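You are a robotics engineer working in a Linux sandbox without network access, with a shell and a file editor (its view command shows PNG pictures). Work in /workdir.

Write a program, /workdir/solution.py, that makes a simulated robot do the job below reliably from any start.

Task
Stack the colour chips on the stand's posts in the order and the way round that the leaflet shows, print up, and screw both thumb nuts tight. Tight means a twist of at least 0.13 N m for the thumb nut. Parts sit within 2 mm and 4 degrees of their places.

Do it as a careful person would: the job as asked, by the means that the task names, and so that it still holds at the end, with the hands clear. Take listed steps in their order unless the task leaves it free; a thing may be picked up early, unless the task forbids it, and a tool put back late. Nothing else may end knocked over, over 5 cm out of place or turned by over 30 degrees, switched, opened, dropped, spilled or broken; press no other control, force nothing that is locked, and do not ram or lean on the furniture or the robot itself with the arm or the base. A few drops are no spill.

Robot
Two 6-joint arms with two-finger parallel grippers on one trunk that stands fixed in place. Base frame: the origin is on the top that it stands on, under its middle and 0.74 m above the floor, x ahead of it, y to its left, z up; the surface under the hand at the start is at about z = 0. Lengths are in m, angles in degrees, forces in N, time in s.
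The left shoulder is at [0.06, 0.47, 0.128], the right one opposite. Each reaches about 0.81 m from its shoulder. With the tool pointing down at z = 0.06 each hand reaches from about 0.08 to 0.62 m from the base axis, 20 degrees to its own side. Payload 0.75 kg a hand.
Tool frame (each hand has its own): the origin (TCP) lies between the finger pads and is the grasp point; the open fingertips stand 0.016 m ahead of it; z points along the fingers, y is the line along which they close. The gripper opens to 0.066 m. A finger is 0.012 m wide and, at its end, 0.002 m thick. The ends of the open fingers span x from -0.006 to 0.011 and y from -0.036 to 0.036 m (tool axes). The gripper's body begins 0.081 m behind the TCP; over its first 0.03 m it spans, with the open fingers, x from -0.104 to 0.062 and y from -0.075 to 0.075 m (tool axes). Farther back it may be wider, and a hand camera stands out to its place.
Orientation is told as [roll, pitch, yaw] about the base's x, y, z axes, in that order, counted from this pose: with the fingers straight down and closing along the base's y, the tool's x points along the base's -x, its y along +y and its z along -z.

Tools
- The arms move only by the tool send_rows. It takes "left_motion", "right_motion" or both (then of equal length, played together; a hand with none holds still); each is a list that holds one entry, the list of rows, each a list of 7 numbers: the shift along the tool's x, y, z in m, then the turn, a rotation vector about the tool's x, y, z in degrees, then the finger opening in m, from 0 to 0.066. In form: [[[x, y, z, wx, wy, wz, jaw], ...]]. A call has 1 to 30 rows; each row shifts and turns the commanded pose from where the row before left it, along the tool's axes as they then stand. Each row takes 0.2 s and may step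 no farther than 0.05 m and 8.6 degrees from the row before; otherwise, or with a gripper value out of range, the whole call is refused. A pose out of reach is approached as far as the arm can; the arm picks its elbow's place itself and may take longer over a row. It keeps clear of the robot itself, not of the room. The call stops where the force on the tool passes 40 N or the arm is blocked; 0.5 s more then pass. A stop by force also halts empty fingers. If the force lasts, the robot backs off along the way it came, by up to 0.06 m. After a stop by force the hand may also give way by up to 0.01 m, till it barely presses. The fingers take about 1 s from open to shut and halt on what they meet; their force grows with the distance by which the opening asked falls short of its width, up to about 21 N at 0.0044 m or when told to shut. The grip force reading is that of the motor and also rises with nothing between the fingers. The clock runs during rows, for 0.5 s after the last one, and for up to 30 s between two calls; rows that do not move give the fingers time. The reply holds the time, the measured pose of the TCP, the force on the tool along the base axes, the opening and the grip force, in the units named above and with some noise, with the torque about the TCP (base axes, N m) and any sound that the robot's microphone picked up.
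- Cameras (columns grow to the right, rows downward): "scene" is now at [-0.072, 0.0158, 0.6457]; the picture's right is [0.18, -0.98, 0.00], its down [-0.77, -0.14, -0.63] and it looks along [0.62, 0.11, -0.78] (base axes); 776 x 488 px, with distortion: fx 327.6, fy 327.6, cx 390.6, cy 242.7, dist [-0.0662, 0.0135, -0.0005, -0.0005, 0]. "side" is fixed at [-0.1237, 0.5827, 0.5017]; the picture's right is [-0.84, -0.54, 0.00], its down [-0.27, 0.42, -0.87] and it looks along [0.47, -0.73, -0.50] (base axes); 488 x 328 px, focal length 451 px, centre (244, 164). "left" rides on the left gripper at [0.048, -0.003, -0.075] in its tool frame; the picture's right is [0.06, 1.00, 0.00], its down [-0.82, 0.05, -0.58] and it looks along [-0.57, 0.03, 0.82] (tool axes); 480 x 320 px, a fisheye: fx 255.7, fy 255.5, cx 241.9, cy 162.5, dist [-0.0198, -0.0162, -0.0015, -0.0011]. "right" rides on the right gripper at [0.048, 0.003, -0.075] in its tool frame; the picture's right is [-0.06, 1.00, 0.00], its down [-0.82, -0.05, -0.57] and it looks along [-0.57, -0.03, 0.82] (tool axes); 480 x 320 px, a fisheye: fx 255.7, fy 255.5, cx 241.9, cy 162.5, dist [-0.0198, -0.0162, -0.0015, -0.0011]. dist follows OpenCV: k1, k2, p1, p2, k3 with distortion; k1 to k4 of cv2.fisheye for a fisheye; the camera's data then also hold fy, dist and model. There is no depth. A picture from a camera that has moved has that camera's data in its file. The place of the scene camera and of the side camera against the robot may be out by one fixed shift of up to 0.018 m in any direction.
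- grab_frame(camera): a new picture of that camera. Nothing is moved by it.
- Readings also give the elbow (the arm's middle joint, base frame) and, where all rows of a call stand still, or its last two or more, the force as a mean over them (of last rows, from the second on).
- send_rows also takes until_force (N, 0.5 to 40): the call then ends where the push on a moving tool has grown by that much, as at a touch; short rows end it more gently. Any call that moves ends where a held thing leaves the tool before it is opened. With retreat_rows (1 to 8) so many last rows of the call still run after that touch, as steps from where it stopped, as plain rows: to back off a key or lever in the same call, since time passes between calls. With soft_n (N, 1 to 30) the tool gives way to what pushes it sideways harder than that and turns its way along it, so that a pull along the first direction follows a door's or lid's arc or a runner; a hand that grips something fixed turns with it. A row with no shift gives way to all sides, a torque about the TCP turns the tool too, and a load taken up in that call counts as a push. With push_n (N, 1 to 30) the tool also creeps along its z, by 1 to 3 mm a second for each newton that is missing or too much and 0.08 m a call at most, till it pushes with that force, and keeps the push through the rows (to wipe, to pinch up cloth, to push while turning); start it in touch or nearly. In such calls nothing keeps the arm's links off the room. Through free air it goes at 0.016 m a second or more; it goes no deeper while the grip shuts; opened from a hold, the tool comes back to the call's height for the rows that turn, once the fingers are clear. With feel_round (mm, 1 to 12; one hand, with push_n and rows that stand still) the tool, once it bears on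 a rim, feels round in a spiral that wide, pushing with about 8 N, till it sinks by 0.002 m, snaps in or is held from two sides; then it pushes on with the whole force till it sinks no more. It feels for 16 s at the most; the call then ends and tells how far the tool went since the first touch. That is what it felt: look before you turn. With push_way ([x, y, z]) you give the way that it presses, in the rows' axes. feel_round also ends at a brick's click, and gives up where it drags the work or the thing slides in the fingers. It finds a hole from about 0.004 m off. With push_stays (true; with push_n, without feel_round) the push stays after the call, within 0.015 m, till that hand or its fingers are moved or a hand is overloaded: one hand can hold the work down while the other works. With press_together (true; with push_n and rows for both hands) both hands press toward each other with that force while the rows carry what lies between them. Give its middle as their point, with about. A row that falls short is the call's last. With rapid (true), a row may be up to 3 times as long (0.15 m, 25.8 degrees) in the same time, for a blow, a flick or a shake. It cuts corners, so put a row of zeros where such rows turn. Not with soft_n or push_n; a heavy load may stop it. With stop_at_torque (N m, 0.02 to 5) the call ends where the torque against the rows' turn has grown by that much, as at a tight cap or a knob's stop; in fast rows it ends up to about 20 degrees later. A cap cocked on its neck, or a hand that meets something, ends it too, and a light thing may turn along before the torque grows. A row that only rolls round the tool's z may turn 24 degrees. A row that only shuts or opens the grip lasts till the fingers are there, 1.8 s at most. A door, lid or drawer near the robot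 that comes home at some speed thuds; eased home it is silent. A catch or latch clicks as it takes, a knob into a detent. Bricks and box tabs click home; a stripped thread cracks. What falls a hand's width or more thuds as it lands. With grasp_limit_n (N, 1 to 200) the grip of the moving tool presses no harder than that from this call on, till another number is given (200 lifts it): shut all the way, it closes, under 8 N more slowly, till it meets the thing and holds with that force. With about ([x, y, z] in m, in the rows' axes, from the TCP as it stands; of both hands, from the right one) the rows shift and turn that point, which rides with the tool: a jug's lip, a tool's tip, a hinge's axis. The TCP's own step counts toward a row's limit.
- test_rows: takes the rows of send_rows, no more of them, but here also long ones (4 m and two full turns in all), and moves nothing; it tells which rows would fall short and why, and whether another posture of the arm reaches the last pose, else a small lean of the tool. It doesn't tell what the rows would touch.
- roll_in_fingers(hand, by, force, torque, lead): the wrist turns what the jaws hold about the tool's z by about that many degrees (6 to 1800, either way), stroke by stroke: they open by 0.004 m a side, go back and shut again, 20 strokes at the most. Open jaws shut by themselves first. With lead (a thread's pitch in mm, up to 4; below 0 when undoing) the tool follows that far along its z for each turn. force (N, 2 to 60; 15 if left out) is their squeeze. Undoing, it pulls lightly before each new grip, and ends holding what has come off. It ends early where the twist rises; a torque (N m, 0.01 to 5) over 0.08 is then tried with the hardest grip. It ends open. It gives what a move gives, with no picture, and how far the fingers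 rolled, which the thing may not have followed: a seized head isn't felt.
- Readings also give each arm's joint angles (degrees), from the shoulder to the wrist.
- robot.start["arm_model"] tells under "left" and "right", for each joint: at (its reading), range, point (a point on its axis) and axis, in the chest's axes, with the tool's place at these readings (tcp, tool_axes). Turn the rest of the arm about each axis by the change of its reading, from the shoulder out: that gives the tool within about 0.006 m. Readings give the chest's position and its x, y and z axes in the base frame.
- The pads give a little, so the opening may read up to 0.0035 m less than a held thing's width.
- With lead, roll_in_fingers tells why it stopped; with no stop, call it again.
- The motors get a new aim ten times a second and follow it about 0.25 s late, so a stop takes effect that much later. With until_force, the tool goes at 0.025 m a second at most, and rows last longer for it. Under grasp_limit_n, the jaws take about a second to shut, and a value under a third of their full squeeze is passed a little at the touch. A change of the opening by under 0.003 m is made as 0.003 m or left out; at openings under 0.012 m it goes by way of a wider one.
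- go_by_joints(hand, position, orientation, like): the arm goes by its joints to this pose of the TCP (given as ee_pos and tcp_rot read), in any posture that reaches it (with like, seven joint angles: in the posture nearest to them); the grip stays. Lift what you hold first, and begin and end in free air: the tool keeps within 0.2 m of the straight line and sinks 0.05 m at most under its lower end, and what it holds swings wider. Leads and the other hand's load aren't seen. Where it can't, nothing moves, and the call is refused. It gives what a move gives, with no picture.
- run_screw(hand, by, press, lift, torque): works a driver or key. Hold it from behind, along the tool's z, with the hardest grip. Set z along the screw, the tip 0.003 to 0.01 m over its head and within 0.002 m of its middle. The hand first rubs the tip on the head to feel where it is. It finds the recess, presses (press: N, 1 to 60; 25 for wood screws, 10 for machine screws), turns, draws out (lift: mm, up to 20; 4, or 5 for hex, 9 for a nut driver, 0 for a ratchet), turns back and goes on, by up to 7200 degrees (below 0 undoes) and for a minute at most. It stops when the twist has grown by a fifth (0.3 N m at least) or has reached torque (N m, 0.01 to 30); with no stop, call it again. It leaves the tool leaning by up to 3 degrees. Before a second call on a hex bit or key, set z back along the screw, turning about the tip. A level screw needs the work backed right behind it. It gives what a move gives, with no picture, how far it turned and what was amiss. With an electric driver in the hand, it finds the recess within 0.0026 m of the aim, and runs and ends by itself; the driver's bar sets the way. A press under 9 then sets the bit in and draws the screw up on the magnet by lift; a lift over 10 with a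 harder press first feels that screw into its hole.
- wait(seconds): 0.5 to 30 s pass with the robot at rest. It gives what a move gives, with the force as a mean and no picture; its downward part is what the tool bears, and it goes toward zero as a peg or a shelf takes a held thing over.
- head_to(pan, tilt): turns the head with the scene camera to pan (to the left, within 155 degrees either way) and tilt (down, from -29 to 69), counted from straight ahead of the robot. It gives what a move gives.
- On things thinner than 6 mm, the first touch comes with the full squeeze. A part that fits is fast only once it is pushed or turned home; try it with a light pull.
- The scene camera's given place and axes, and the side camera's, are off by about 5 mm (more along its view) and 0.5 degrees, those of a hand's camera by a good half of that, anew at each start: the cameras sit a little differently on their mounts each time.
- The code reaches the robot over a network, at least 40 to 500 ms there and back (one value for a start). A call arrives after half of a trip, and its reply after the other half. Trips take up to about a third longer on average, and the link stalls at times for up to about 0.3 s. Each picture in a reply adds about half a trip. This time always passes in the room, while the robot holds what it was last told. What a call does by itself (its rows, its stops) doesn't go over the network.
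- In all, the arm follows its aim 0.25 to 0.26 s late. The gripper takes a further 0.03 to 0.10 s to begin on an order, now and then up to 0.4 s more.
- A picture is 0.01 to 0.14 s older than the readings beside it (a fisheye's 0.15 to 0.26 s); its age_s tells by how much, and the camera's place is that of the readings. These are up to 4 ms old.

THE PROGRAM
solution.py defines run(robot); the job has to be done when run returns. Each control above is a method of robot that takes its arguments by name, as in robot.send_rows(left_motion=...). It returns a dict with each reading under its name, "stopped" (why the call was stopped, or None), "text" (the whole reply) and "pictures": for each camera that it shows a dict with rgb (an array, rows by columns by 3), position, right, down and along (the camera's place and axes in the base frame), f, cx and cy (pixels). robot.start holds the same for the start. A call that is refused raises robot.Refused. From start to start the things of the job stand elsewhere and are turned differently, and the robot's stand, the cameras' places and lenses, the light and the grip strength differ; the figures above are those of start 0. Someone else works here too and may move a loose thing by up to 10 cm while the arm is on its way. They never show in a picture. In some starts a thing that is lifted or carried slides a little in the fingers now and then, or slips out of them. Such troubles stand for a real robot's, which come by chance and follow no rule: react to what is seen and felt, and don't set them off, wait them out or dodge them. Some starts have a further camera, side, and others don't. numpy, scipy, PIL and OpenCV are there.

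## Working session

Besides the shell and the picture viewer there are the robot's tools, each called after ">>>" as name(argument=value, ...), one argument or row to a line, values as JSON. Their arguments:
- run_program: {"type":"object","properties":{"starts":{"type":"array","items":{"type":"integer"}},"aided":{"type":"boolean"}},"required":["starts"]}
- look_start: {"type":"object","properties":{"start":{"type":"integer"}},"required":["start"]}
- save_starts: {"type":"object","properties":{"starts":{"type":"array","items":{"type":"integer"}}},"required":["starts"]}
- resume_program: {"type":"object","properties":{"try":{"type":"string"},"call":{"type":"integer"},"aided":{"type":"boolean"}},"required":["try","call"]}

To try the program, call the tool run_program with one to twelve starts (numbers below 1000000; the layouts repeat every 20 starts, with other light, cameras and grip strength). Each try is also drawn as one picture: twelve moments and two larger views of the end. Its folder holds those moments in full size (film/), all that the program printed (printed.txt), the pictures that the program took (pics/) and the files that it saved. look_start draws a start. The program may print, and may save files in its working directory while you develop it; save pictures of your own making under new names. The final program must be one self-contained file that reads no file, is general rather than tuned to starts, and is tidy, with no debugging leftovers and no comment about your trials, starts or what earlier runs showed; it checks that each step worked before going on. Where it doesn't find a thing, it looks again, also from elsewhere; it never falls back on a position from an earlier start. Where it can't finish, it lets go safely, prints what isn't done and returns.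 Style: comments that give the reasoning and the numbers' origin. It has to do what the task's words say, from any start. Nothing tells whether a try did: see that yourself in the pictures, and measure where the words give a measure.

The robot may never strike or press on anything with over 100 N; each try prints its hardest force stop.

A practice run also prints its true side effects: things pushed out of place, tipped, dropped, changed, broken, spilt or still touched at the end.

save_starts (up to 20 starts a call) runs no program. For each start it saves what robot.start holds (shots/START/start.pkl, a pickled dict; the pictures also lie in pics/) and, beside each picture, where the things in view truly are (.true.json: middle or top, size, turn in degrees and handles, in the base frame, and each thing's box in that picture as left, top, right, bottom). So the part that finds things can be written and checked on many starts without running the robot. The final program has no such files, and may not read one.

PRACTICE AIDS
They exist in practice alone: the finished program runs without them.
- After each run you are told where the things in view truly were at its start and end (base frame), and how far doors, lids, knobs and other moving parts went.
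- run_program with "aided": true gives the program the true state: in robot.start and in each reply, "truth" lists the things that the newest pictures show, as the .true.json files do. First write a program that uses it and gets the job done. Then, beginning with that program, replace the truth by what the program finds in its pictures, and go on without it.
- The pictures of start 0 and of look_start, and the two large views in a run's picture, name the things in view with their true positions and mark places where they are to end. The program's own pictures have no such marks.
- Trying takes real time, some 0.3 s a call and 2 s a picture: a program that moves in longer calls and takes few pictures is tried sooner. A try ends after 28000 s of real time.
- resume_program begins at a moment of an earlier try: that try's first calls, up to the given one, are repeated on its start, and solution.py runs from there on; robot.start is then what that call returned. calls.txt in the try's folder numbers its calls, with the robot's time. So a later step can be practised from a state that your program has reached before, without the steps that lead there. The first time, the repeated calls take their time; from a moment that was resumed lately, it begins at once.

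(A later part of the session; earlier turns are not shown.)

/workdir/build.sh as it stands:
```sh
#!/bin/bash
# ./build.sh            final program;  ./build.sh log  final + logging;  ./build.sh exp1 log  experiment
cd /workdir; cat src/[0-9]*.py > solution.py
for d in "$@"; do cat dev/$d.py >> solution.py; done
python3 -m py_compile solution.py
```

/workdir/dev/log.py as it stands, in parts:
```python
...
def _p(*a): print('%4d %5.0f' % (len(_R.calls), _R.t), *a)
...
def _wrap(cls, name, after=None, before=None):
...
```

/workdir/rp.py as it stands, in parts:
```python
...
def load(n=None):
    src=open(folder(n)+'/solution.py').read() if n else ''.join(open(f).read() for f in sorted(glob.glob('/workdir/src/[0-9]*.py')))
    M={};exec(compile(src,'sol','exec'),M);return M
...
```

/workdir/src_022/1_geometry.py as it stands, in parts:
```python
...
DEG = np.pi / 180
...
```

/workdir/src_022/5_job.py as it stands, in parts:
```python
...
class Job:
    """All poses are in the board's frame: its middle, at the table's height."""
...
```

```bash
cd /workdir && cat src/4_arm.py
```

```text
# ---------------------------------------------------------------- arms

class Trouble(Exception):
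    """A step did not work; the caller looks again or gives up."""


SHOULDER, WRIST = np.eye(6)[[1, 5]]
# How far each joint's aim can lead it before it breaks loose (from single-joint ramps).
FRICTION = np.array([0.22, 1.05, 0.7, 0.45, 0.55, 0.42]) * DEG
WIGGLE = FRICTION * (1.6, -1.6, -1.6, 2.6, 1.8, 1.8)       # the first swing is upward
WRIST_STIFFNESS = 0.14 / DEG       # N m; the slope of the torque reading, without that reading's noise
STRETCHED = 11 * DEG         # the elbow's reading when the arm is straight
ROLL_END = 160 * DEG         # the last joint stops at 175 degrees either way
TRAVEL_Z = 0.115             # the fingertips then pass 25 mm over the posts


def steps_for(way, shift, turn):
    return int(max(np.linalg.norm(way[:3]) / shift, np.linalg.norm(way[3:]) / turn)) + 1


def row_pose(row):
    return pose(row[:3], row[3:6] * DEG)


class Chain:
    """An arm's kinematics as its motors know them (robot.start["arm_model"])."""

    def __init__(self, start, hand):
        model = start["arm_model"][hand]
        self.used = [i for i, axis in enumerate(model["axis"]) if np.any(axis)]
        chest = np.array([0, 0, start["chest position"][2]])
        self.home = np.radians(model["at"])[self.used]
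        self.limits = np.radians(model["range"])[self.used]
        self.points = np.array(model["point"])[self.used] + chest
        self.axes = np.array(model["axis"])[self.used]
        self.axes /= np.linalg.norm(self.axes, axis=1, keepdims=True)
        turn = Rotation.from_matrix(np.transpose(model["tool_axes"])).as_rotvec()
        self.tool = pose(model["tcp"] + chest, turn)

    def forward(self, q):
        """The tool's pose and its Jacobian."""
        T, axes, points = np.eye(4), [], []
        for axis, point, angle in zip(self.axes, self.points, q - self.home):
            axes.append(T[:3, :3] @ axis)
            points.append(carry(T, point))
            joint = pose(point, axis * angle)
            joint[:3, 3] -= joint[:3, :3] @ point
            T = T @ joint
        T = T @ self.tool
        return T, np.c_[np.cross(axes, T[:3, 3] - points), axes].T


class Arm:
    """Moves one hand to poses in the board's frame.

    The readings are off by some millimetres and degrees. A Kalman filter learns that error
    from the hand's pictures; its state is a shift and turn of the base (0:6), the joints'
    offsets (6:12), a shift and turn of the tool (12:18) and the sag of shoulder and elbow."""

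    def __init__(self, robot, hand):
        self.robot, self.hand = robot, hand
        self.side = 1 if hand == "left" else -1
        self.chain = Chain(robot.start, hand)
        self.rebase(np.eye(4))
        self.command = self.chain.tool           # the commanded pose, where the next row starts
        self.was_stopped = False
        self.sag = np.array([0, -0.2, -0.1, 0.1, 0, 0]) * DEG      # command less angle, at rest
        self.jaw = WIDE_OPEN
        self.held = None                         # a Thing whose pose is in tool axes
        self.read(robot.start)
        self.told_mounts = [inv(self.reading) @ View(robot.start["pictures"][hand]).told]
        self.mount = self.told_mounts[0]         # the camera's true pose in tool axes
        self.mount_match = 0.0                   # share of the fingers' outline that bears it out
        self.last_look = self.q
        self.white = None                        # as this hand's camera sees it

    def rebase(self, base):
        """Begin to learn afresh, from the robot's base in the board's frame as the scene camera tells it."""
        self.base, self.error, self.calibrated = base, np.zeros(20), False
        self.doubt = np.diag(np.r_[[10 * MM] * 3, [0.7 * DEG] * 3, np.array([1, 1, 1, 2, 2, 3]) * DEG,
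                                   np.array([0.5, 0.5, 3]) * MM, [0.5 * DEG] * 3, [1.5 * DEG] * 2] ** 2)

    def read(self, reply):
        """Joint angles from all the readings: the place is told to 0.1 mm, angles to 0.1 degree."""
        turn = Rotation.from_euler("xyz", reply[self.hand + "_tcp_rot"], degrees=True)
        self.reading = pose(reply[self.hand + "_ee_pos"], turn.as_rotvec()) @ FINGERS_DOWN
        self.q = self.joints_at(self.reading, np.radians(reply[self.hand + "_joint angles"])[self.chain.used])
        self.opening = reply[self.hand + "_opening"]
        self.reply = reply

    def joints_at(self, reading, near):
        for _ in range(3):
            T, J = self.chain.forward(near)
            near = near + np.linalg.solve(J.T @ J + 1e-6 * np.eye(6), J.T @ gap(T, reading))
        return near

    def model(self, q):
        """The tool's true pose for motor angles q, its Jacobian, and its slopes in the state."""
        e = self.error
        lever = self.chain.forward(q)[1][2, 1:3]
        T, J = self.chain.forward(q + e[6:12] + np.r_[0, lever * e[18:], 0, 0, 0])
        base = nudged(self.base, e[:6])
        T = base @ T @ pose(e[12:15], e[15:18])
        J = np.kron(np.eye(2), base[:3, :3]) @ J
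        by_base = np.eye(6)
        by_base[:3, 3:] = np.cross(T[:3, 3] - base[:3, 3], np.eye(3))
        return T, J, np.c_[by_base, J, np.kron(np.eye(2), T[:3, :3]), J[:, 1:3] * lever]

    @property
    def aim(self):
        return self.joints_at(self.command, self.q)

    @property
    def tool(self):
        return self.model(self.q)[0]

    def solve(self, goal, q=None):
        """Joint angles for a pose, near q or else with the elbow up, or None."""
        if q is None:
            T = inv(self.base) @ goal @ FINGERS_DOWN
            x, y = (T[:3, 3] - self.chain.points[0])[:2]
            swing = np.arctan2(y, x)
            q = np.array([swing, 30 * DEG, 70 * DEG, 0, 80 * DEG, yaw_of(flat(0, 0, 0, swing - yaw_of(T)))])
        low, high = self.chain.limits[:, 0] + 3 * DEG, self.chain.limits[:, 1] - 3 * DEG
        low[2] = STRETCHED + 6 * DEG
        for _ in range(20):
            T, J, _ = self.model(q)
            miss = gap(T, goal)
            if np.abs(miss).max() < 1e-5:
                return q
            step = np.linalg.solve(J.T @ J + 1e-6 * np.eye(6), J.T @ miss)
            q = np.clip(q + step / max(1, np.abs(step).max() / 0.5), low, high)
        return None

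    def reaches(self, goal):
        """Whether goal and the place over it leave the elbow and the wrist room for corrections."""
        for T in (at_height(goal, TRAVEL_Z), goal):
            q = self.solve(T)
            if q is None or q[2] < STRETCHED + 25 * DEG or q[4] < 15 * DEG or abs(q[5]) > ROLL_END:
                return False
        return True

    # -- looking

    def picture(self):
        """A picture in tool axes with the fingers masked."""
        view = View(self.robot.grab_frame(camera=self.hand)["pictures"][self.hand])
        # The picture's own pose is fresher than the last reading, as the joints creep.
        self.told_mounts.append(inv(self.reading) @ view.told)
        first = self.told_mounts[0]
        told_mount = nudged(first, np.median([gap(first, m) for m in self.told_mounts[-40:]], axis=0))
        self.q = self.joints_at(view.told @ inv(told_mount), self.q)
        view.T, view.white = self.mount, self.white
        for side in (1, -1):
            view.hide((FINGER_OUTLINE + (0, self.opening / 2, 0)) * (1, side, 1))
        return view

    def find_mount(self):
        """Where the camera truly sits, from the outline of the open fingers."""
        view = self.picture()
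        dark = 40 * np.log(np.minimum(view.rgb.max(axis=2), 80) + 10)   # mutes the background
        X, tangent = [], []
        for side in (1, -1):
            for (a, b), n in zip((FINGER_EDGES + (0, self.opening / 2, 0)) * (1, side, 1), (24, 8, 24)):
                X.extend(a + np.linspace(0.05, 0.93, n)[:, None] * (b - a))
                tangent.extend([b - a] * n)
        X, tangent = np.array(X), np.array(tangent)
        results = []
        for shift in itertools.product(np.arange(-8, 9, 4) * MM, repeat=3):      # a fit pulls in from 3 mm
            view.T = pose(shift) @ self.told_mounts[0]
            for reach in (16, 12, 8, 6, 4, 3, 2, 2):
                uv, normal = view.across(X, tangent)
                offset, strength = view.nearest_edge(uv, normal, reach, dark)
                J = -pose_slopes(view, X, normal, view.T[:3, 3])[:, :3]
                weight = (strength > 4) / (1 + (3 * offset / reach) ** 2)
                step = np.linalg.solve((J.T * weight) @ J + 1e5 * np.eye(3), (J.T * weight) @ offset)
                view.T = pose(step) @ view.T
            results.append((np.mean((strength > 4) & (np.abs(offset) < 0.8)), view.T))
        match, mount = max(results, key=lambda result: result[0])
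        if match > self.mount_match:
            self.mount_match, self.mount = match, mount

    def locate(self, view, things):
        """Fit a picture from this hand to the things and learn the arm's error from it.
        The view is left in the board's frame. Tells whether the picture matched."""
        # What the model leaves out grows with the way from the last picture.
        way = min(np.abs(self.q - self.last_look).max() / (15 * DEG), 1)
        base_and_wrist = np.ix_([0, 1, 2, 9, 10, 11], [0, 1, 2, 9, 10, 11])
        self.doubt[base_and_wrist] += spread(*[0.15 + 0.5 * way] * 3, *[0.03 + 0.12 * way] * 3)
        self.last_look = self.q
        tool, _, H = self.model(self.q)
        expected = tool @ self.mount
        H[:3] += np.cross(H[3:].T, expected[:3, 3] - tool[:3, 3]).T
        S = H @ self.doubt @ H.T
        poses = [thing.T for thing in things]

        def attempt(guess, doubt, reaches):
            view.T = guess
            for thing, T in zip(things, poses):
                thing.T = T
            left = fit(view, things, doubt, reaches, self.blockers(guess))
            return overall_match(things), view.T, left

        near = expected, S, (6, 4, 2.5, 1.5, 1.5)
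        match, _, left = attempt(*near)
        if match < 0.7 or not self.calibrated:
            view.T, loose = expected, S + spread(5, 5, 5, 3, 3, 3)
            guesses = [expected] + swing_onto(view, things, 9 * DEG, self.blockers(expected))
            best = max((attempt(g, loose, (12, 9, 6, 4, 2.5)) for g in guesses), key=lambda a: a[0])
            match, _, left = attempt(best[1], loose, (4, 2.5, 1.5, 1.5))
            # A few edges fit almost anywhere, so only plain evidence may overturn what has been learnt.
            if self.calibrated and (match < 0.78 or sum(thing.seen for thing in things) < 200):
                match, _, left = attempt(*near)
        if match < 0.55:
            view.T = expected
            for thing, T in zip(things, poses):
                thing.T, thing.match = T, 0.0
            return False
        gain = self.doubt @ H.T @ inv(S)
        for _ in range(3):                       # the first correction is too big to be linear
            self.error += gain @ gap(self.tool @ self.mount, view.T)
        self.doubt -= gain @ (S - left[0]) @ gain.T
        for thing, T, doubt in zip(things, poses, left[1:]):
            # A jump of three deviations, or a glimpse of one edge, is more likely a neighbour's edge.
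            if np.linalg.norm(gap(T, thing.T)[:3]) > 6 * MM:
                thing.match = 0.0
            if thing.seen < 55 or thing.match < 0.55:
                thing.T = T
            elif doubt is not None:
                thing.doubt = doubt + spread(0.05, 0.05, 0, 0, 0, 0.04)
        return True

    def blockers(self, camera):
        if self.held is None:
            return []
        return [Thing(self.held.name, self.held.shape, camera @ inv(self.mount) @ self.held.T)]

    # -- moving

    def call(self, control, **arguments):
        """Run one of the robot's controls. Any stop is trouble."""
        try:
            self.read(control(**arguments))
        except self.robot.Refused as refusal:
            raise Trouble("a move was refused: %s" % refusal)
        stop = self.reply["stopped"] or ("out of reach" if "out of reach" in self.reply["text"] else "")
        if stop:
            self.command, self.was_stopped = self.reading, True      # it goes on from about where it stands
            raise Trouble("the %s hand: %s" % (self.hand, stop))

    def send(self, rows, **options):
        for first in range(0, len(rows), 30):
            part = np.array(rows[first:first + 30])
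            self.jaw = part[-1, 6]
            self.call(self.robot.send_rows, **{self.hand + "_motion": [part.tolist()]}, **options)
            for row in part:
                self.command = self.command @ row_pose(row)

    def restart(self):
        """After a stop the command is known only roughly. Naming a pose outright makes it exact again."""
        if self.was_stopped:
            self.command, self.was_stopped = self.reading, False
            told = {"position": "_ee_pos", "orientation": "_tcp_rot", "like": "_joint angles"}
            self.call(self.robot.go_by_joints, hand=self.hand,
                      **{name: list(self.reply[self.hand + key]) for name, key in told.items()})

    def play(self, path, jaws=None):
        """Aim the joints at each set of angles in path in turn, with one row each where a row may
        go that far. The robot rounds the rows, so each one makes up for the rounding of the last."""
        rows, command, last = [], self.command, self.aim
        for q, jaw in zip(path, np.broadcast_to(self.jaw if jaws is None else jaws, len(path))):
            n = steps_for(gap(command, self.chain.forward(q)[0]), 0.048, 8.2 * DEG)
            for last in np.linspace(last, q, n + 1)[1:]:
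                step = gap(np.eye(4), inv(command) @ self.chain.forward(last)[0])
                rows.append(np.r_[step[:3].round(4), (step[3:] / DEG).round(2), jaw])
                command = command @ row_pose(rows[-1])
        self.send(rows)

    def path_through(self, goals, step):
        """Joint angles along straight lines. The last joint is turned apart from the others,
        since the short way round may lead through its stop."""
        path = [self.q]
        for goal in goals:
            start, end = path[-1], self.solve(goal)
            if end is None:
                raise Trouble("out of the %s hand's reach" % self.hand)
            q = start * (1 - WRIST)
            T = self.model(q)[0]
            way = gap(T, self.model(end * (1 - WRIST))[0])
            n = max(steps_for(way, step, 7 * DEG), int(abs(end[5] - start[5]) / (7 * DEG)))
            for share in np.arange(1, n + 1) / n:
                q = self.solve(nudged(T, way * share), q)
                if q is None:
                    raise Trouble("the way is out of the %s hand's reach" % self.hand)
                path.append(q * (1 - WRIST) + (start + (end - start) * share) * WRIST)

    def go(self, *goals, step=0.03, jaw=None):
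        """Move through the goals, with each joint's aim ahead of it by most of its friction."""
        path = self.path_through(goals, step)
        aims = path[1:] + self.sag + 0.7 * FRICTION * np.tanh(np.diff(path, axis=0) / (0.05 * DEG))
        self.play([*aims, aims[-1]], jaw)

    def poise(self, goal, height, jaw=None):
        """Come to rest that high over goal, so that the shoulder alone can take the tool there.
        A fading wiggle that starts wider than the friction leaves each joint on its aim."""
        q = self.solve(goal)
        if q is None:
            raise Trouble("out of the %s hand's reach" % self.hand)
        over = self.model(q + SHOULDER * height / self.model(q)[1][2, 1])[0]
        path = self.path_through([over], 0.02)[1:] + self.sag
        self.play([*path, *(path[-1] + WIGGLE * (-1) ** i * (1 - i / 18) for i in range(19))], jaw)
        self.sag += 0.3 * (self.aim - self.q - self.sag)

    def miss(self, goal, points):
        """By how much the points (tool axes) will miss their places when the shoulder lowers them."""
        tool, J, _ = self.model(self.q)
        landing = self.model(self.q + SHOULDER * (goal[2, 3] - tool[2, 3]) / J[2, 1])[0]
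        return np.linalg.norm((carry(landing, points) - carry(goal, points))[:, :2], axis=1).max()

    def lower(self, z, within=1.5 * MM, press=0.7 * DEG):
        """Lower the tool to height z by the shoulder, while friction holds the other joints.
        The aim gets no more than press beyond the friction. Tells whether the tool got there."""
        for attempt in range(5):
            tool, J, _ = self.model(self.q)
            lead = self.aim[1] - self.q[1] - self.sag[1]
            if tool[2, 3] < z + within or lead > FRICTION[1] + press - 0.15 * DEG:
                break
            way = (z - tool[2, 3]) / J[2, 1]
            way = min(way, FRICTION[1] + press - lead) if attempt else way + 0.7 * FRICTION[1] - lead
            n = int(abs(way) / (0.4 * DEG)) + 1
            self.play([self.aim + SHOULDER * way * min(i / n, 1) for i in range(1, n + 2)])
        return self.tool[2, 3] < z + within

    def rise(self):
        """Up to the height for travel: straight, or by the shoulder alone where that is out of reach."""
        tool, J, _ = self.model(self.q)
        way = TRAVEL_Z - tool[2, 3]
        if way > 0.01 and self.solve(raised(tool, way)) is not None:
            self.go(raised(tool, way), step=0.012)
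        elif way > 0.01:
            self.play(np.linspace(self.q, self.q + SHOULDER * (way / J[2, 1] - FRICTION), 8) + self.sag)

    def grip(self, jaw):
        """Stop pushing on anything, then set the fingers."""
        self.play([self.q + self.sag] * 3, [self.jaw, jaw, jaw])

    def roll(self, angle, jaw, **options):
        """Set the fingers, then turn the last joint alone; a row may roll 24 degrees.
        Returns the torque that its motor is left with."""
        n = int(abs(angle) / (23 * DEG)) + 1
        turns = [0] * int(jaw != self.jaw) + [round(angle / n / DEG, 2)] * n + [0]
        self.send([(0, 0, 0, 0, 0, turn, jaw) for turn in turns], **options)
        return WRIST_STIFFNESS * (self.aim[5] - self.q[5])
```

```bash
cd /workdir && cat dev/nutsonly.py dev/log.py && cat t50.py && ls runs/022* | head -30
```

```text
# practice only (after nutdrop): clear one place, then drop and seat nuts
BETWEEN_RAILS = [(-0.072, -0.186)]
def _do(job):
    job.persist(job.survey)
    place = RACK_PLACES[7]
    job.persist(lambda: job.set_down(job.fetch_chip(job.chips['purple'], place), place))
    def seat(n):
        arm = job.arms[0]
        job.fetch_nut(arm); job.seat_nut(arm, n); job.turn_nut(arm, n, 90 * DEG)
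    for n in (0, 1):
        _drop['n'] = 1
        job.persist(seat, n)
Job.do = _do

import pickle, time, traceback, copy
class Logged:
    def __init__(s, robot):
        s._r = robot; s.start = robot.start; s.Refused = robot.Refused; s.calls = []; s.t = 0
    def __getattr__(s, name):
        def call(**kw):
            try: r = getattr(s._r, name)(**kw)
            except s.Refused as e:
                s.calls.append((name, kw, 'REFUSED ' + str(e))); raise
            s.calls.append((name, kw, r)); s.t = r.get('time_s', s.t)
            for k in r:
                if 'sound' in k or 'heard' in k: _p('SOUND', r[k])
            return r
        return call
    def save(s, extra=None):
        def slim(r):
            if not isinstance(r, dict): return r
            r = dict(r); r['pictures'] = {c: dict(p, rgb=None, total=int(np.asarray(p['rgb']).sum())) for c, p in r.get('pictures', {}).items()}
            return r
        pickle.dump(dict(start=slim(s.start), calls=[(n, k, slim(r)) for n, k, r in s.calls], extra=extra), open('log.pkl', 'wb'))
_R = None; _looks = {}
def _p(*a): print('%4d %5.0f' % (len(_R.calls), _R.t), *a)
def _f(T): return None if T is None else np.r_[T[:3,3]/MM, Rotation.from_matrix(T[:3,:3]).as_rotvec(degrees=True)].round(1)
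def _wrap(cls, name, after=None, before=None):
    f = getattr(cls, name, None)
    if f is None: return
    def g(*a, **k):
        c = before(*a, **k) if before else None
        r = f(*a, **k)
        if after: after(r, c, *a, **k)
        return r
    setattr(cls, name, g)
def _locate(r, T0, arm, view, things):
    st = [t for t in things if t.name == 'stand']; h = arm.held
    _looks[len(_R.calls)] = dict(T=view.T, mount=arm.mount, white=view.white, opening=arm.opening, things=[(t.name, t.T, t.match) for t in things], held=h and (h.name, h.T))
    _p('    look', arm.hand[0], r, '%.2f' % overall_match(things), 'd', (gap(T0, arm.tool)[:3] / MM).round(1), 'tool', _f(arm.tool @ FINGERS_DOWN),
       *(('stand', _f(st[0].T)[[0, 1, 5]], '%.2f' % st[0].match) if st and st[0].seen else ()),
       *(('held', _f(FINGERS_DOWN @ h.T), '%.2f' % h.match) if h else ()),
       *((round(h.seen_at[0], 1), _f(FINGERS_DOWN @ h.seen_at[1])[:3]) if hasattr(h, 'seen_at') else ()))
_wrap(Arm, 'locate', _locate, lambda arm, *a: arm.tool)
_wrap(Arm, 'miss', lambda r, c, arm, *a: _p('    miss %.1f' % (r / MM), 'res', (arm.aim - arm.q - arm.sag) / DEG, 'sag', arm.sag / DEG))
_wrap(Arm, 'lower', lambda r, c, arm, z, *a, **k: _p('    lower', r, '%.1f' % ((arm.tool[2, 3] - z) / MM), 'F', arm.reply[arm.hand + '_ft_force']))
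_wrap(Arm, 'grip', lambda r, c, arm, j: _p('    grip', j, arm.opening, 'tool', _f(arm.tool @ FINGERS_DOWN)))
_wrap(Arm, 'roll', lambda r, c, arm, a, j, *x, **k: _p('    roll %.0f' % (a / DEG), j, arm.opening, 'T %.3f' % r, 'Mz', arm.reply[arm.hand + '_moment'][2], 'q %.1f' % (arm.q[5] / DEG), _f(arm.tool @ FINGERS_DOWN)[:3]))
_wrap(Job, 'tighten', lambda r, c, job, arm, n, a: _p('  tight', r, 'turned %.0f' % ((job.turned[n] - 6 * TURN) / DEG)))
_wrap(Arm, 'restart', lambda r, c, arm: c and _p('  RESTART', (arm.aim - arm.q) / DEG, arm.reply['text'][-150:]), lambda arm: arm.was_stopped)
_wrap(Arm, 'find_mount', lambda r, c, arm: _p('  mount', arm.mount_match, gap(arm.told_mounts[0], arm.mount)[:3] / MM))
_wrap(Job, 'study_nut', lambda r, c, job, arm, nut: _p('  nut', _f(nut.T), [(round(m, 1), _f(T)[2], round(tilt_of(T) / DEG)) for m, T in sorted(getattr(nut_pose, 'fits', []), key=lambda f: f[0])[:4]]))
for _n in 'calibrate stack check_stand pass_on take set_down let_go fasten find_nut plan_stand_up seat_nut screw tighten study_chip scene_views'.split() + globals().get('_MORE', []):
    _wrap(Job, _n, before=lambda job, *a, _n=_n, **k: _p(_n.upper(), *[getattr(x, 'name', getattr(x, 'hand', None)) or (_f(x) if np.ndim(x) == 2 else x) for x in a]))
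_jobdo = Job.do
def _traced(job):
    try: _jobdo(job)
    except Trouble: raise
    except Exception: traceback.print_exc(file=__import__('sys').stdout); raise
Job.do = _traced
_shows = shows_print
def shows_print(view, chip):
    face = Plan(view, chip.T, (18 * MM, 12 * MM), 0.4 * MM); soft = cv2.GaussianBlur(face.rgb, (0, 0), 1)
    r = _shows(view, chip)
    _p('    print', chip.name, r, '%.1f' % np.percentile(np.linalg.norm(soft[:, 3:] - soft[:, :-3], axis=2), 92), '%.0f' % (view.T[2, 3] / MM))
    return r
_run = run
def run(robot):
    global _R
    np.set_printoptions(precision=2, suppress=True, linewidth=200, legacy='1.25' if np.__version__ >= '2' else False)
    _R = Logged(robot); t = time.process_time()
    try: _run(_R)
    except Exception: traceback.print_exc(file=__import__('sys').stdout)
    if type(robot).__name__ != 'Replay': _R.save(_looks)
    _p('END cpu %.0f' % (time.process_time() - t)); print('\n' * 3000)
import glob,sys,numpy as np,cv2
ds=sorted(glob.glob('runs/%03d_*'%int(sys.argv[1])))
W,H=480,260;im=np.full((H*((len(ds)+3)//4),W*4,3),255,np.uint8)
for k,d in enumerate(ds):
    o=np.array([k%4*W,k//4*H]);P=lambda a,t:tuple((o+(W-20+a*3.6,H-20-t*600)).astype(int))
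    for t in (0,.1,.2,.3): cv2.line(im,P(-120,t),P(0,t),(210,210,210))
    for a in range(-120,1,20): cv2.line(im,P(a,0),P(a,.36),(210,210,210))
    cur=[];n=0;cv2.putText(im,d.split('start')[1],tuple(o+(40,25)),0,.6,(0,0,0),1)
    for l in open(d+'/printed.txt'):
        w=l.split()
        if len(w)<3: continue
        if w[2]=='TIGHTEN': cur=[]
        if w[2]=='roll' and w[4]=='0': cur.append((float(w[11]),float(w[7])))
        if w[2]=='tight' and w[3]=='True':
            pts=[P(a-cur[-1][0],t) for a,t in cur if a-cur[-1][0]>-125];c=((200,0,0),(0,0,220))[n%2];n+=1
            for p,q in zip(pts,pts[1:]): cv2.line(im,p,q,c,1,cv2.LINE_AA);cv2.circle(im,q,2,c,-1)
cv2.imwrite('v/s.png',im)
runs/022_start1004:
calls.txt
film
film.png
log.pkl
pics
printed.txt
solution.py

runs/022_start1100:
calls.txt
film
film.png
log.pkl
pics
printed.txt
solution.py

runs/022_start1122:
calls.txt
film
film.png
log.pkl
pics
printed.txt
solution.py

runs/022_start1143:
calls.txt
film
```

```bash
cd /workdir && python3 - <<'E'
import json,glob
f=sorted(glob.glob('shots/0/pics/*true.json'))
print(f)
d=json.load(open(f[2]))
print(type(d))
for t in (d if isinstance(d,list) else d.get('things',d)):
    if 'nut' in str(t) or 'stand' in str(t): print(t)
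E
```

```text
['shots/0/pics/000_left.true.json', 'shots/0/pics/000_right.true.json', 'shots/0/pics/000_scene.true.json', 'shots/0/pics/000_side.true.json']
<class 'dict'>
{'name': 'thumb nut', 'centre': [0.156, -0.011, 0.007], 'size': [0.026, 0.026, 0.014], 'yaw': -42.0, 'tilt': 0, 'foot_top_z': [0.0, 0.014], 'box': [418, 351, 432, 366]}
{'name': 'thumb nut', 'centre': [0.133, -0.103, 0.007], 'size': [0.026, 0.026, 0.014], 'yaw': -28.0, 'tilt': 0, 'foot_top_z': [0.0, 0.014], 'box': [465, 370, 480, 387]}
{'name': 'chip stand', 'centre': [0.332, -0.055, 0.041], 'size': [0.09, 0.13, 0.066], 'yaw': -90.0, 'tilt': 0, 'foot_top_z': [0.008, 0.074], 'box': [430, 252, 475, 312]}
```

```bash
cd /workdir && cat dev/nuts.py && cat > dev/retight.py <<'E'

# practice only: true yaw of the nuts with each step, and two more strokes after 'tight'
def _truth(arm):
    t = arm.reply.get('truth') or []
    t = t.get('things', t) if isinstance(t, dict) else t
    if isinstance(t, dict): t = [x for v in t.values() for x in (v.get('things', []) if isinstance(v, dict) else v)]
    return [(x['name'][:5], x['yaw'], x['centre'][0], x['centre'][2]) for x in t if x['name'] == 'chip stand' or (x['name'] == 'thumb nut' and x['centre'][2] > .05)]
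_wrap(Arm, 'roll', lambda r, c, arm, *a, **k: _p('      true', _truth(arm)))
_tighten = Job.tighten
def _again(job, arm, number, angle):
    r = _tighten(job, arm, number, angle)
    if r:
        for i in range(2):
            _p('AGAIN', i)
            _tighten(job, arm, number, 90 * DEG)
    return r
Job.tighten = _again
E
./build.sh nuts log retight
```

```text
Job.survey_ = Job.survey
def _sv(self): self.survey_(); self.order = []
Job.survey = _sv
_find_nuts = find_nuts
def find_nuts(*a): return [T for T in _find_nuts(*a) if T[0, 3] < -0.12]
_spare = Job.spare_place
def _sp(self, arm, nut, grip, tilt=0.0):
    return resting(flat(-0.112, 0, 0) @ pose(turn=(0, -tilt, 0)), BOARD_TOP + MM)
Job.spare_place = _sp
```

>>> run_program(
  starts=[0,2,7,8],
  aided=true,
)

```text
start 0: the program ran to its end; ended at 528 s after 285 calls; force stops 0; side effects: none; picture: runs/023_start0/film.png
truly, at the start (base frame, m): black chip middle [0.408, 0.131, 0.018], turned -90.0 degrees; brown chip middle [0.28, -0.167, 0.018], turned -90.0 degrees; red chip middle [0.408, -0.315, 0.018], turned -90.0 degrees; orange chip middle [0.28, 0.057, 0.018], turned -90.0 degrees; yellow chip middle [0.28, -0.315, 0.018], turned -90.0 degrees; green chip middle [0.408, 0.205, 0.018], turned -90.0 degrees; teal chip middle [0.28, 0.131, 0.018], turned -90.0 degrees; blue chip middle [0.408, -0.167, 0.018], turned -90.0 degrees; purple chip middle [0.28, -0.241, 0.018], turned -90.0 degrees; pink chip middle [0.28, 0.205, 0.018], turned -90.0 degrees; cover chip middle [0.408, 0.057, 0.018], turned -90.0 degrees; thumb nut middle [0.156, -0.011, 0.007], turned -42.0 degrees; thumb nut middle [0.133, -0.103, 0.007], turned -28.0 degrees; chip stand middle [0.332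, -0.055, 0.041], turned -90.0 degrees; kit board middle [0.345, -0.055, 0.008], turned -90.0 degrees; teal t-shirt middle [0.447, 0.468, 0.044], its own corners (two of the hem, then the upper outer ends) [[0.353, 0.46, 0.004], [0.457, 0.487, 0.002], [0.366, 0.339, 0.012], [0.378, 0.528, 0.001]], the middle of its top edge [0.557, 0.436, 0.004], 12% lying open
truly, at the end (base frame, m): black chip middle [0.408, 0.132, 0.018], turned -90.0 degrees; brown chip middle [0.28, -0.166, 0.018], turned -90.0 degrees; red chip middle [0.408, -0.314, 0.018], turned -90.0 degrees; orange chip middle [0.28, 0.058, 0.018], turned -90.0 degrees; yellow chip middle [0.28, -0.314, 0.018], turned -90.0 degrees; green chip middle [0.408, 0.206, 0.018], turned -90.0 degrees; teal chip middle [0.28, 0.132, 0.018], turned -90.0 degrees; blue chip middle [0.408, -0.166, 0.018], turned -90.0 degrees; purple chip middle [0.28, -0.24, 0.018], turned -90.0 degrees; pink chip middle [0.28, 0.206, 0.018], turned -90.0 degrees; cover chip middle [0.408, 0.058, 0.018], turned -90.0 degrees; thumb nut middle [0.37, -0.059, 0.072], turned -45.0 degrees; thumb nut middle [0.302, -0.057, 0.072], turned -25.0 degrees; teal t-shirt middle [0.447, 0.468, 0.044], its own corners (two of the hem, then the upper outer ends) [[0.353, 0.46, 0.004], [0.457, 0.487, 0.002], [0.366, 0.339, 0.012], [0.378, 0.528, 0.001]], the middle of its top edge [0.557, 0.436, 0.004], 12% lying open; chip stand middle [0.329, -0.058, 0.041], turned -92.0 degrees

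start 2: the program ran to its end; ended at 435 s after 241 calls; force stops 0; side effects: none; picture: runs/023_start2/film.png
truly, at the start (base frame, m): black chip middle [0.408, 0.081, 0.018], turned -90.0 degrees; brown chip middle [0.28, -0.217, 0.018], turned -90.0 degrees; red chip middle [0.408, -0.365, 0.018], turned -90.0 degrees; orange chip middle [0.28, 0.007, 0.018], turned -90.0 degrees; yellow chip middle [0.28, -0.365, 0.018], turned -90.0 degrees; green chip middle [0.408, 0.155, 0.018], turned -90.0 degrees; teal chip middle [0.28, 0.081, 0.018], turned -90.0 degrees; blue chip middle [0.408, -0.217, 0.018], turned -90.0 degrees; purple chip middle [0.28, -0.291, 0.018], turned -90.0 degrees; pink chip middle [0.28, 0.155, 0.018], turned -90.0 degrees; cover chip middle [0.408, 0.007, 0.018], turned -90.0 degrees; thumb nut middle [0.154, -0.076, 0.007], turned 104.0 degrees; thumb nut middle [0.15, -0.14, 0.007], turned 59.0 degrees; chip stand middle [0.332, -0.105, 0.041], turned -90.0 degrees; kit board middle [0.345, -0.105, 0.008], turned -90.0 degrees; colour chip leaflet middle [0.609, -0.094, 0.133], turned -92.0 degrees
truly, at the end (base frame, m): black chip middle [0.408, 0.082, 0.018], turned -90.0 degrees; brown chip middle [0.28, -0.216, 0.018], turned -90.0 degrees; red chip middle [0.408, -0.364, 0.018], turned -90.0 degrees; orange chip middle [0.28, 0.008, 0.018], turned -90.0 degrees; yellow chip middle [0.28, -0.364, 0.018], turned -90.0 degrees; green chip middle [0.408, 0.156, 0.018], turned -90.0 degrees; teal chip middle [0.28, 0.082, 0.018], turned -90.0 degrees; blue chip middle [0.408, -0.216, 0.018], turned -90.0 degrees; purple chip middle [0.28, -0.29, 0.018], turned -90.0 degrees; pink chip middle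 [0.28, 0.156, 0.018], turned -90.0 degrees; cover chip middle [0.408, 0.008, 0.018], turned -90.0 degrees; thumb nut middle [0.371, -0.108, 0.072], turned 102.0 degrees; thumb nut middle [0.304, -0.106, 0.072], turned 54.0 degrees; teal t-shirt middle [0.447, 0.418, 0.044], its own corners (two of the hem, then the upper outer ends) [[0.353, 0.409, 0.004], [0.457, 0.437, 0.002], [0.366, 0.289, 0.012], [0.378, 0.477, 0.001]], the middle of its top edge [0.557, 0.385, 0.004], 12% lying open; chip stand middle [0.33, -0.107, 0.041], turned -92.0 degrees; kit board middle [0.345, -0.104, 0.008], turned -90.0 degrees

start 7: the program ran to its end; ended at 488 s after 252 calls; force stops 0; side effects: none; picture: runs/023_start7/film.png
truly, at the start (base frame, m): black chip middle [0.358, 0.131, 0.018], turned -90.0 degrees; brown chip middle [0.23, -0.167, 0.018], turned -90.0 degrees; red chip middle [0.358, -0.315, 0.018], turned -90.0 degrees; orange chip middle [0.23, 0.057, 0.018], turned -90.0 degrees; yellow chip middle [0.23, -0.315, 0.018], turned -90.0 degrees; green chip middle [0.358, 0.205, 0.018], turned -90.0 degrees; teal chip middle [0.23, 0.131, 0.018], turned -90.0 degrees; blue chip middle [0.358, -0.167, 0.018], turned -90.0 degrees; purple chip middle [0.23, -0.241, 0.018], turned -90.0 degrees; pink chip middle [0.23, 0.205, 0.018], turned -90.0 degrees; cover chip middle [0.358, 0.057, 0.018], turned -90.0 degrees; thumb nut middle [0.083, -0.089, 0.007], turned -55.0 degrees; thumb nut middle [0.129, -0.261, 0.007], turned -28.0 degrees; chip stand middle [0.282, -0.055, 0.041], turned -90.0 degrees; kit board middle [0.295, -0.055, 0.008], turned -90.0 degrees; colour chip leaflet middle [0.561, -0.085, 0.133], turned -91.0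 degrees
truly, at the end (base frame, m): black chip middle [0.358, 0.132, 0.018], turned -90.0 degrees; brown chip middle [0.23, -0.166, 0.018], turned -90.0 degrees; red chip middle [0.358, -0.314, 0.018], turned -90.0 degrees; orange chip middle [0.23, 0.058, 0.018], turned -90.0 degrees; yellow chip middle [0.23, -0.314, 0.018], turned -90.0 degrees; green chip middle [0.358, 0.206, 0.018], turned -90.0 degrees; teal chip middle [0.23, 0.132, 0.018], turned -90.0 degrees; blue chip middle [0.358, -0.166, 0.018], turned -90.0 degrees; purple chip middle [0.23, -0.24, 0.018], turned -90.0 degrees; pink chip middle [0.23, 0.206, 0.018], turned -90.0 degrees; cover chip middle [0.358, 0.058, 0.018], turned -90.0 degrees; thumb nut middle [0.321, -0.06, 0.072], turned -25.0 degrees; thumb nut middle [0.253, -0.056, 0.072], turned -24.0 degrees; teal t-shirt middle [0.397, 0.468, 0.044], its own corners (two of the hem, then the upper outer ends) [[0.303, 0.459, 0.004], [0.407, 0.487, 0.002], [0.316, 0.339, 0.012], [0.328, 0.527, 0.001]], the middle of its top edge [0.507, 0.435, 0.004], 12% lying open; chip stand middle [0.28, -0.057, 0.041], turned -94.0 degrees; kit board middle [0.295, -0.054, 0.008], turned -90.0 degrees

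start 8: the program ran to its end; ended at 453 s after 255 calls; force stops 0; side effects: none; picture: runs/023_start8/film.png
truly, at the start (base frame, m): black chip middle [0.408, 0.131, 0.018], turned -90.0 degrees; brown chip middle [0.28, -0.167, 0.018], turned -90.0 degrees; red chip middle [0.408, -0.315, 0.018], turned -90.0 degrees; orange chip middle [0.28, 0.057, 0.018], turned -90.0 degrees; yellow chip middle [0.28, -0.315, 0.018], turned -90.0 degrees; green chip middle [0.408, 0.205, 0.018], turned -90.0 degrees; teal chip middle [0.28, 0.131, 0.018], turned -90.0 degrees; blue chip middle [0.408, -0.167, 0.018], turned -90.0 degrees; purple chip middle [0.28, -0.241, 0.018], turned -90.0 degrees; pink chip middle [0.28, 0.205, 0.018], turned -90.0 degrees; cover chip middle [0.408, 0.057, 0.018], turned -90.0 degrees; thumb nut middle [0.112, -0.021, 0.007], turned 48.0 degrees; thumb nut middle [0.146, -0.11, 0.007], turned -44.0 degrees; chip stand middle [0.332, -0.055, 0.041], turned -90.0 degrees; kit board middle [0.345, -0.055, 0.008], turned -90.0 degrees; teal t-shirt middle [0.447, 0.468, 0.044], its own corners (two of the hem, then the upper outer ends) [[0.353, 0.46, 0.004], [0.457, 0.487, 0.002], [0.366, 0.339, 0.012], [0.378, 0.528, 0.001]], the middle of its top edge [0.557, 0.436, 0.004], 12% lying open
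truly, at the end (base frame, m): black chip middle [0.408, 0.132, 0.018], turned -90.0 degrees; brown chip middle [0.28, -0.166, 0.018], turned -90.0 degrees; red chip middle [0.408, -0.314, 0.018], turned -90.0 degrees; orange chip middle [0.28, 0.058, 0.018], turned -90.0 degrees; yellow chip middle [0.28, -0.314, 0.018], turned -90.0 degrees; green chip middle [0.408, 0.206, 0.018], turned -90.0 degrees; teal chip middle [0.28, 0.132, 0.018], turned -90.0 degrees; blue chip middle [0.408, -0.166, 0.018], turned -90.0 degrees; purple chip middle [0.28, -0.24, 0.018], turned -90.0 degrees; pink chip middle [0.28, 0.206, 0.018], turned -90.0 degrees; cover chip middle [0.408, 0.058, 0.018], turned -90.0 degrees; thumb nut middle [0.303, -0.054, 0.072], turned 40.0 degrees; thumb nut middle [0.37, -0.062, 0.072], turned -140.0 degrees; teal t-shirt middle [0.447, 0.468, 0.044], its own corners (two of the hem, then the upper outer ends) [[0.353, 0.46, 0.004], [0.457, 0.487, 0.002], [0.366, 0.339, 0.012], [0.378, 0.528, 0.001]], the middle of its top edge [0.557, 0.436, 0.004], 12% lying open; chip stand middle [0.33, -0.057, 0.041], turned -98.0 degrees
```

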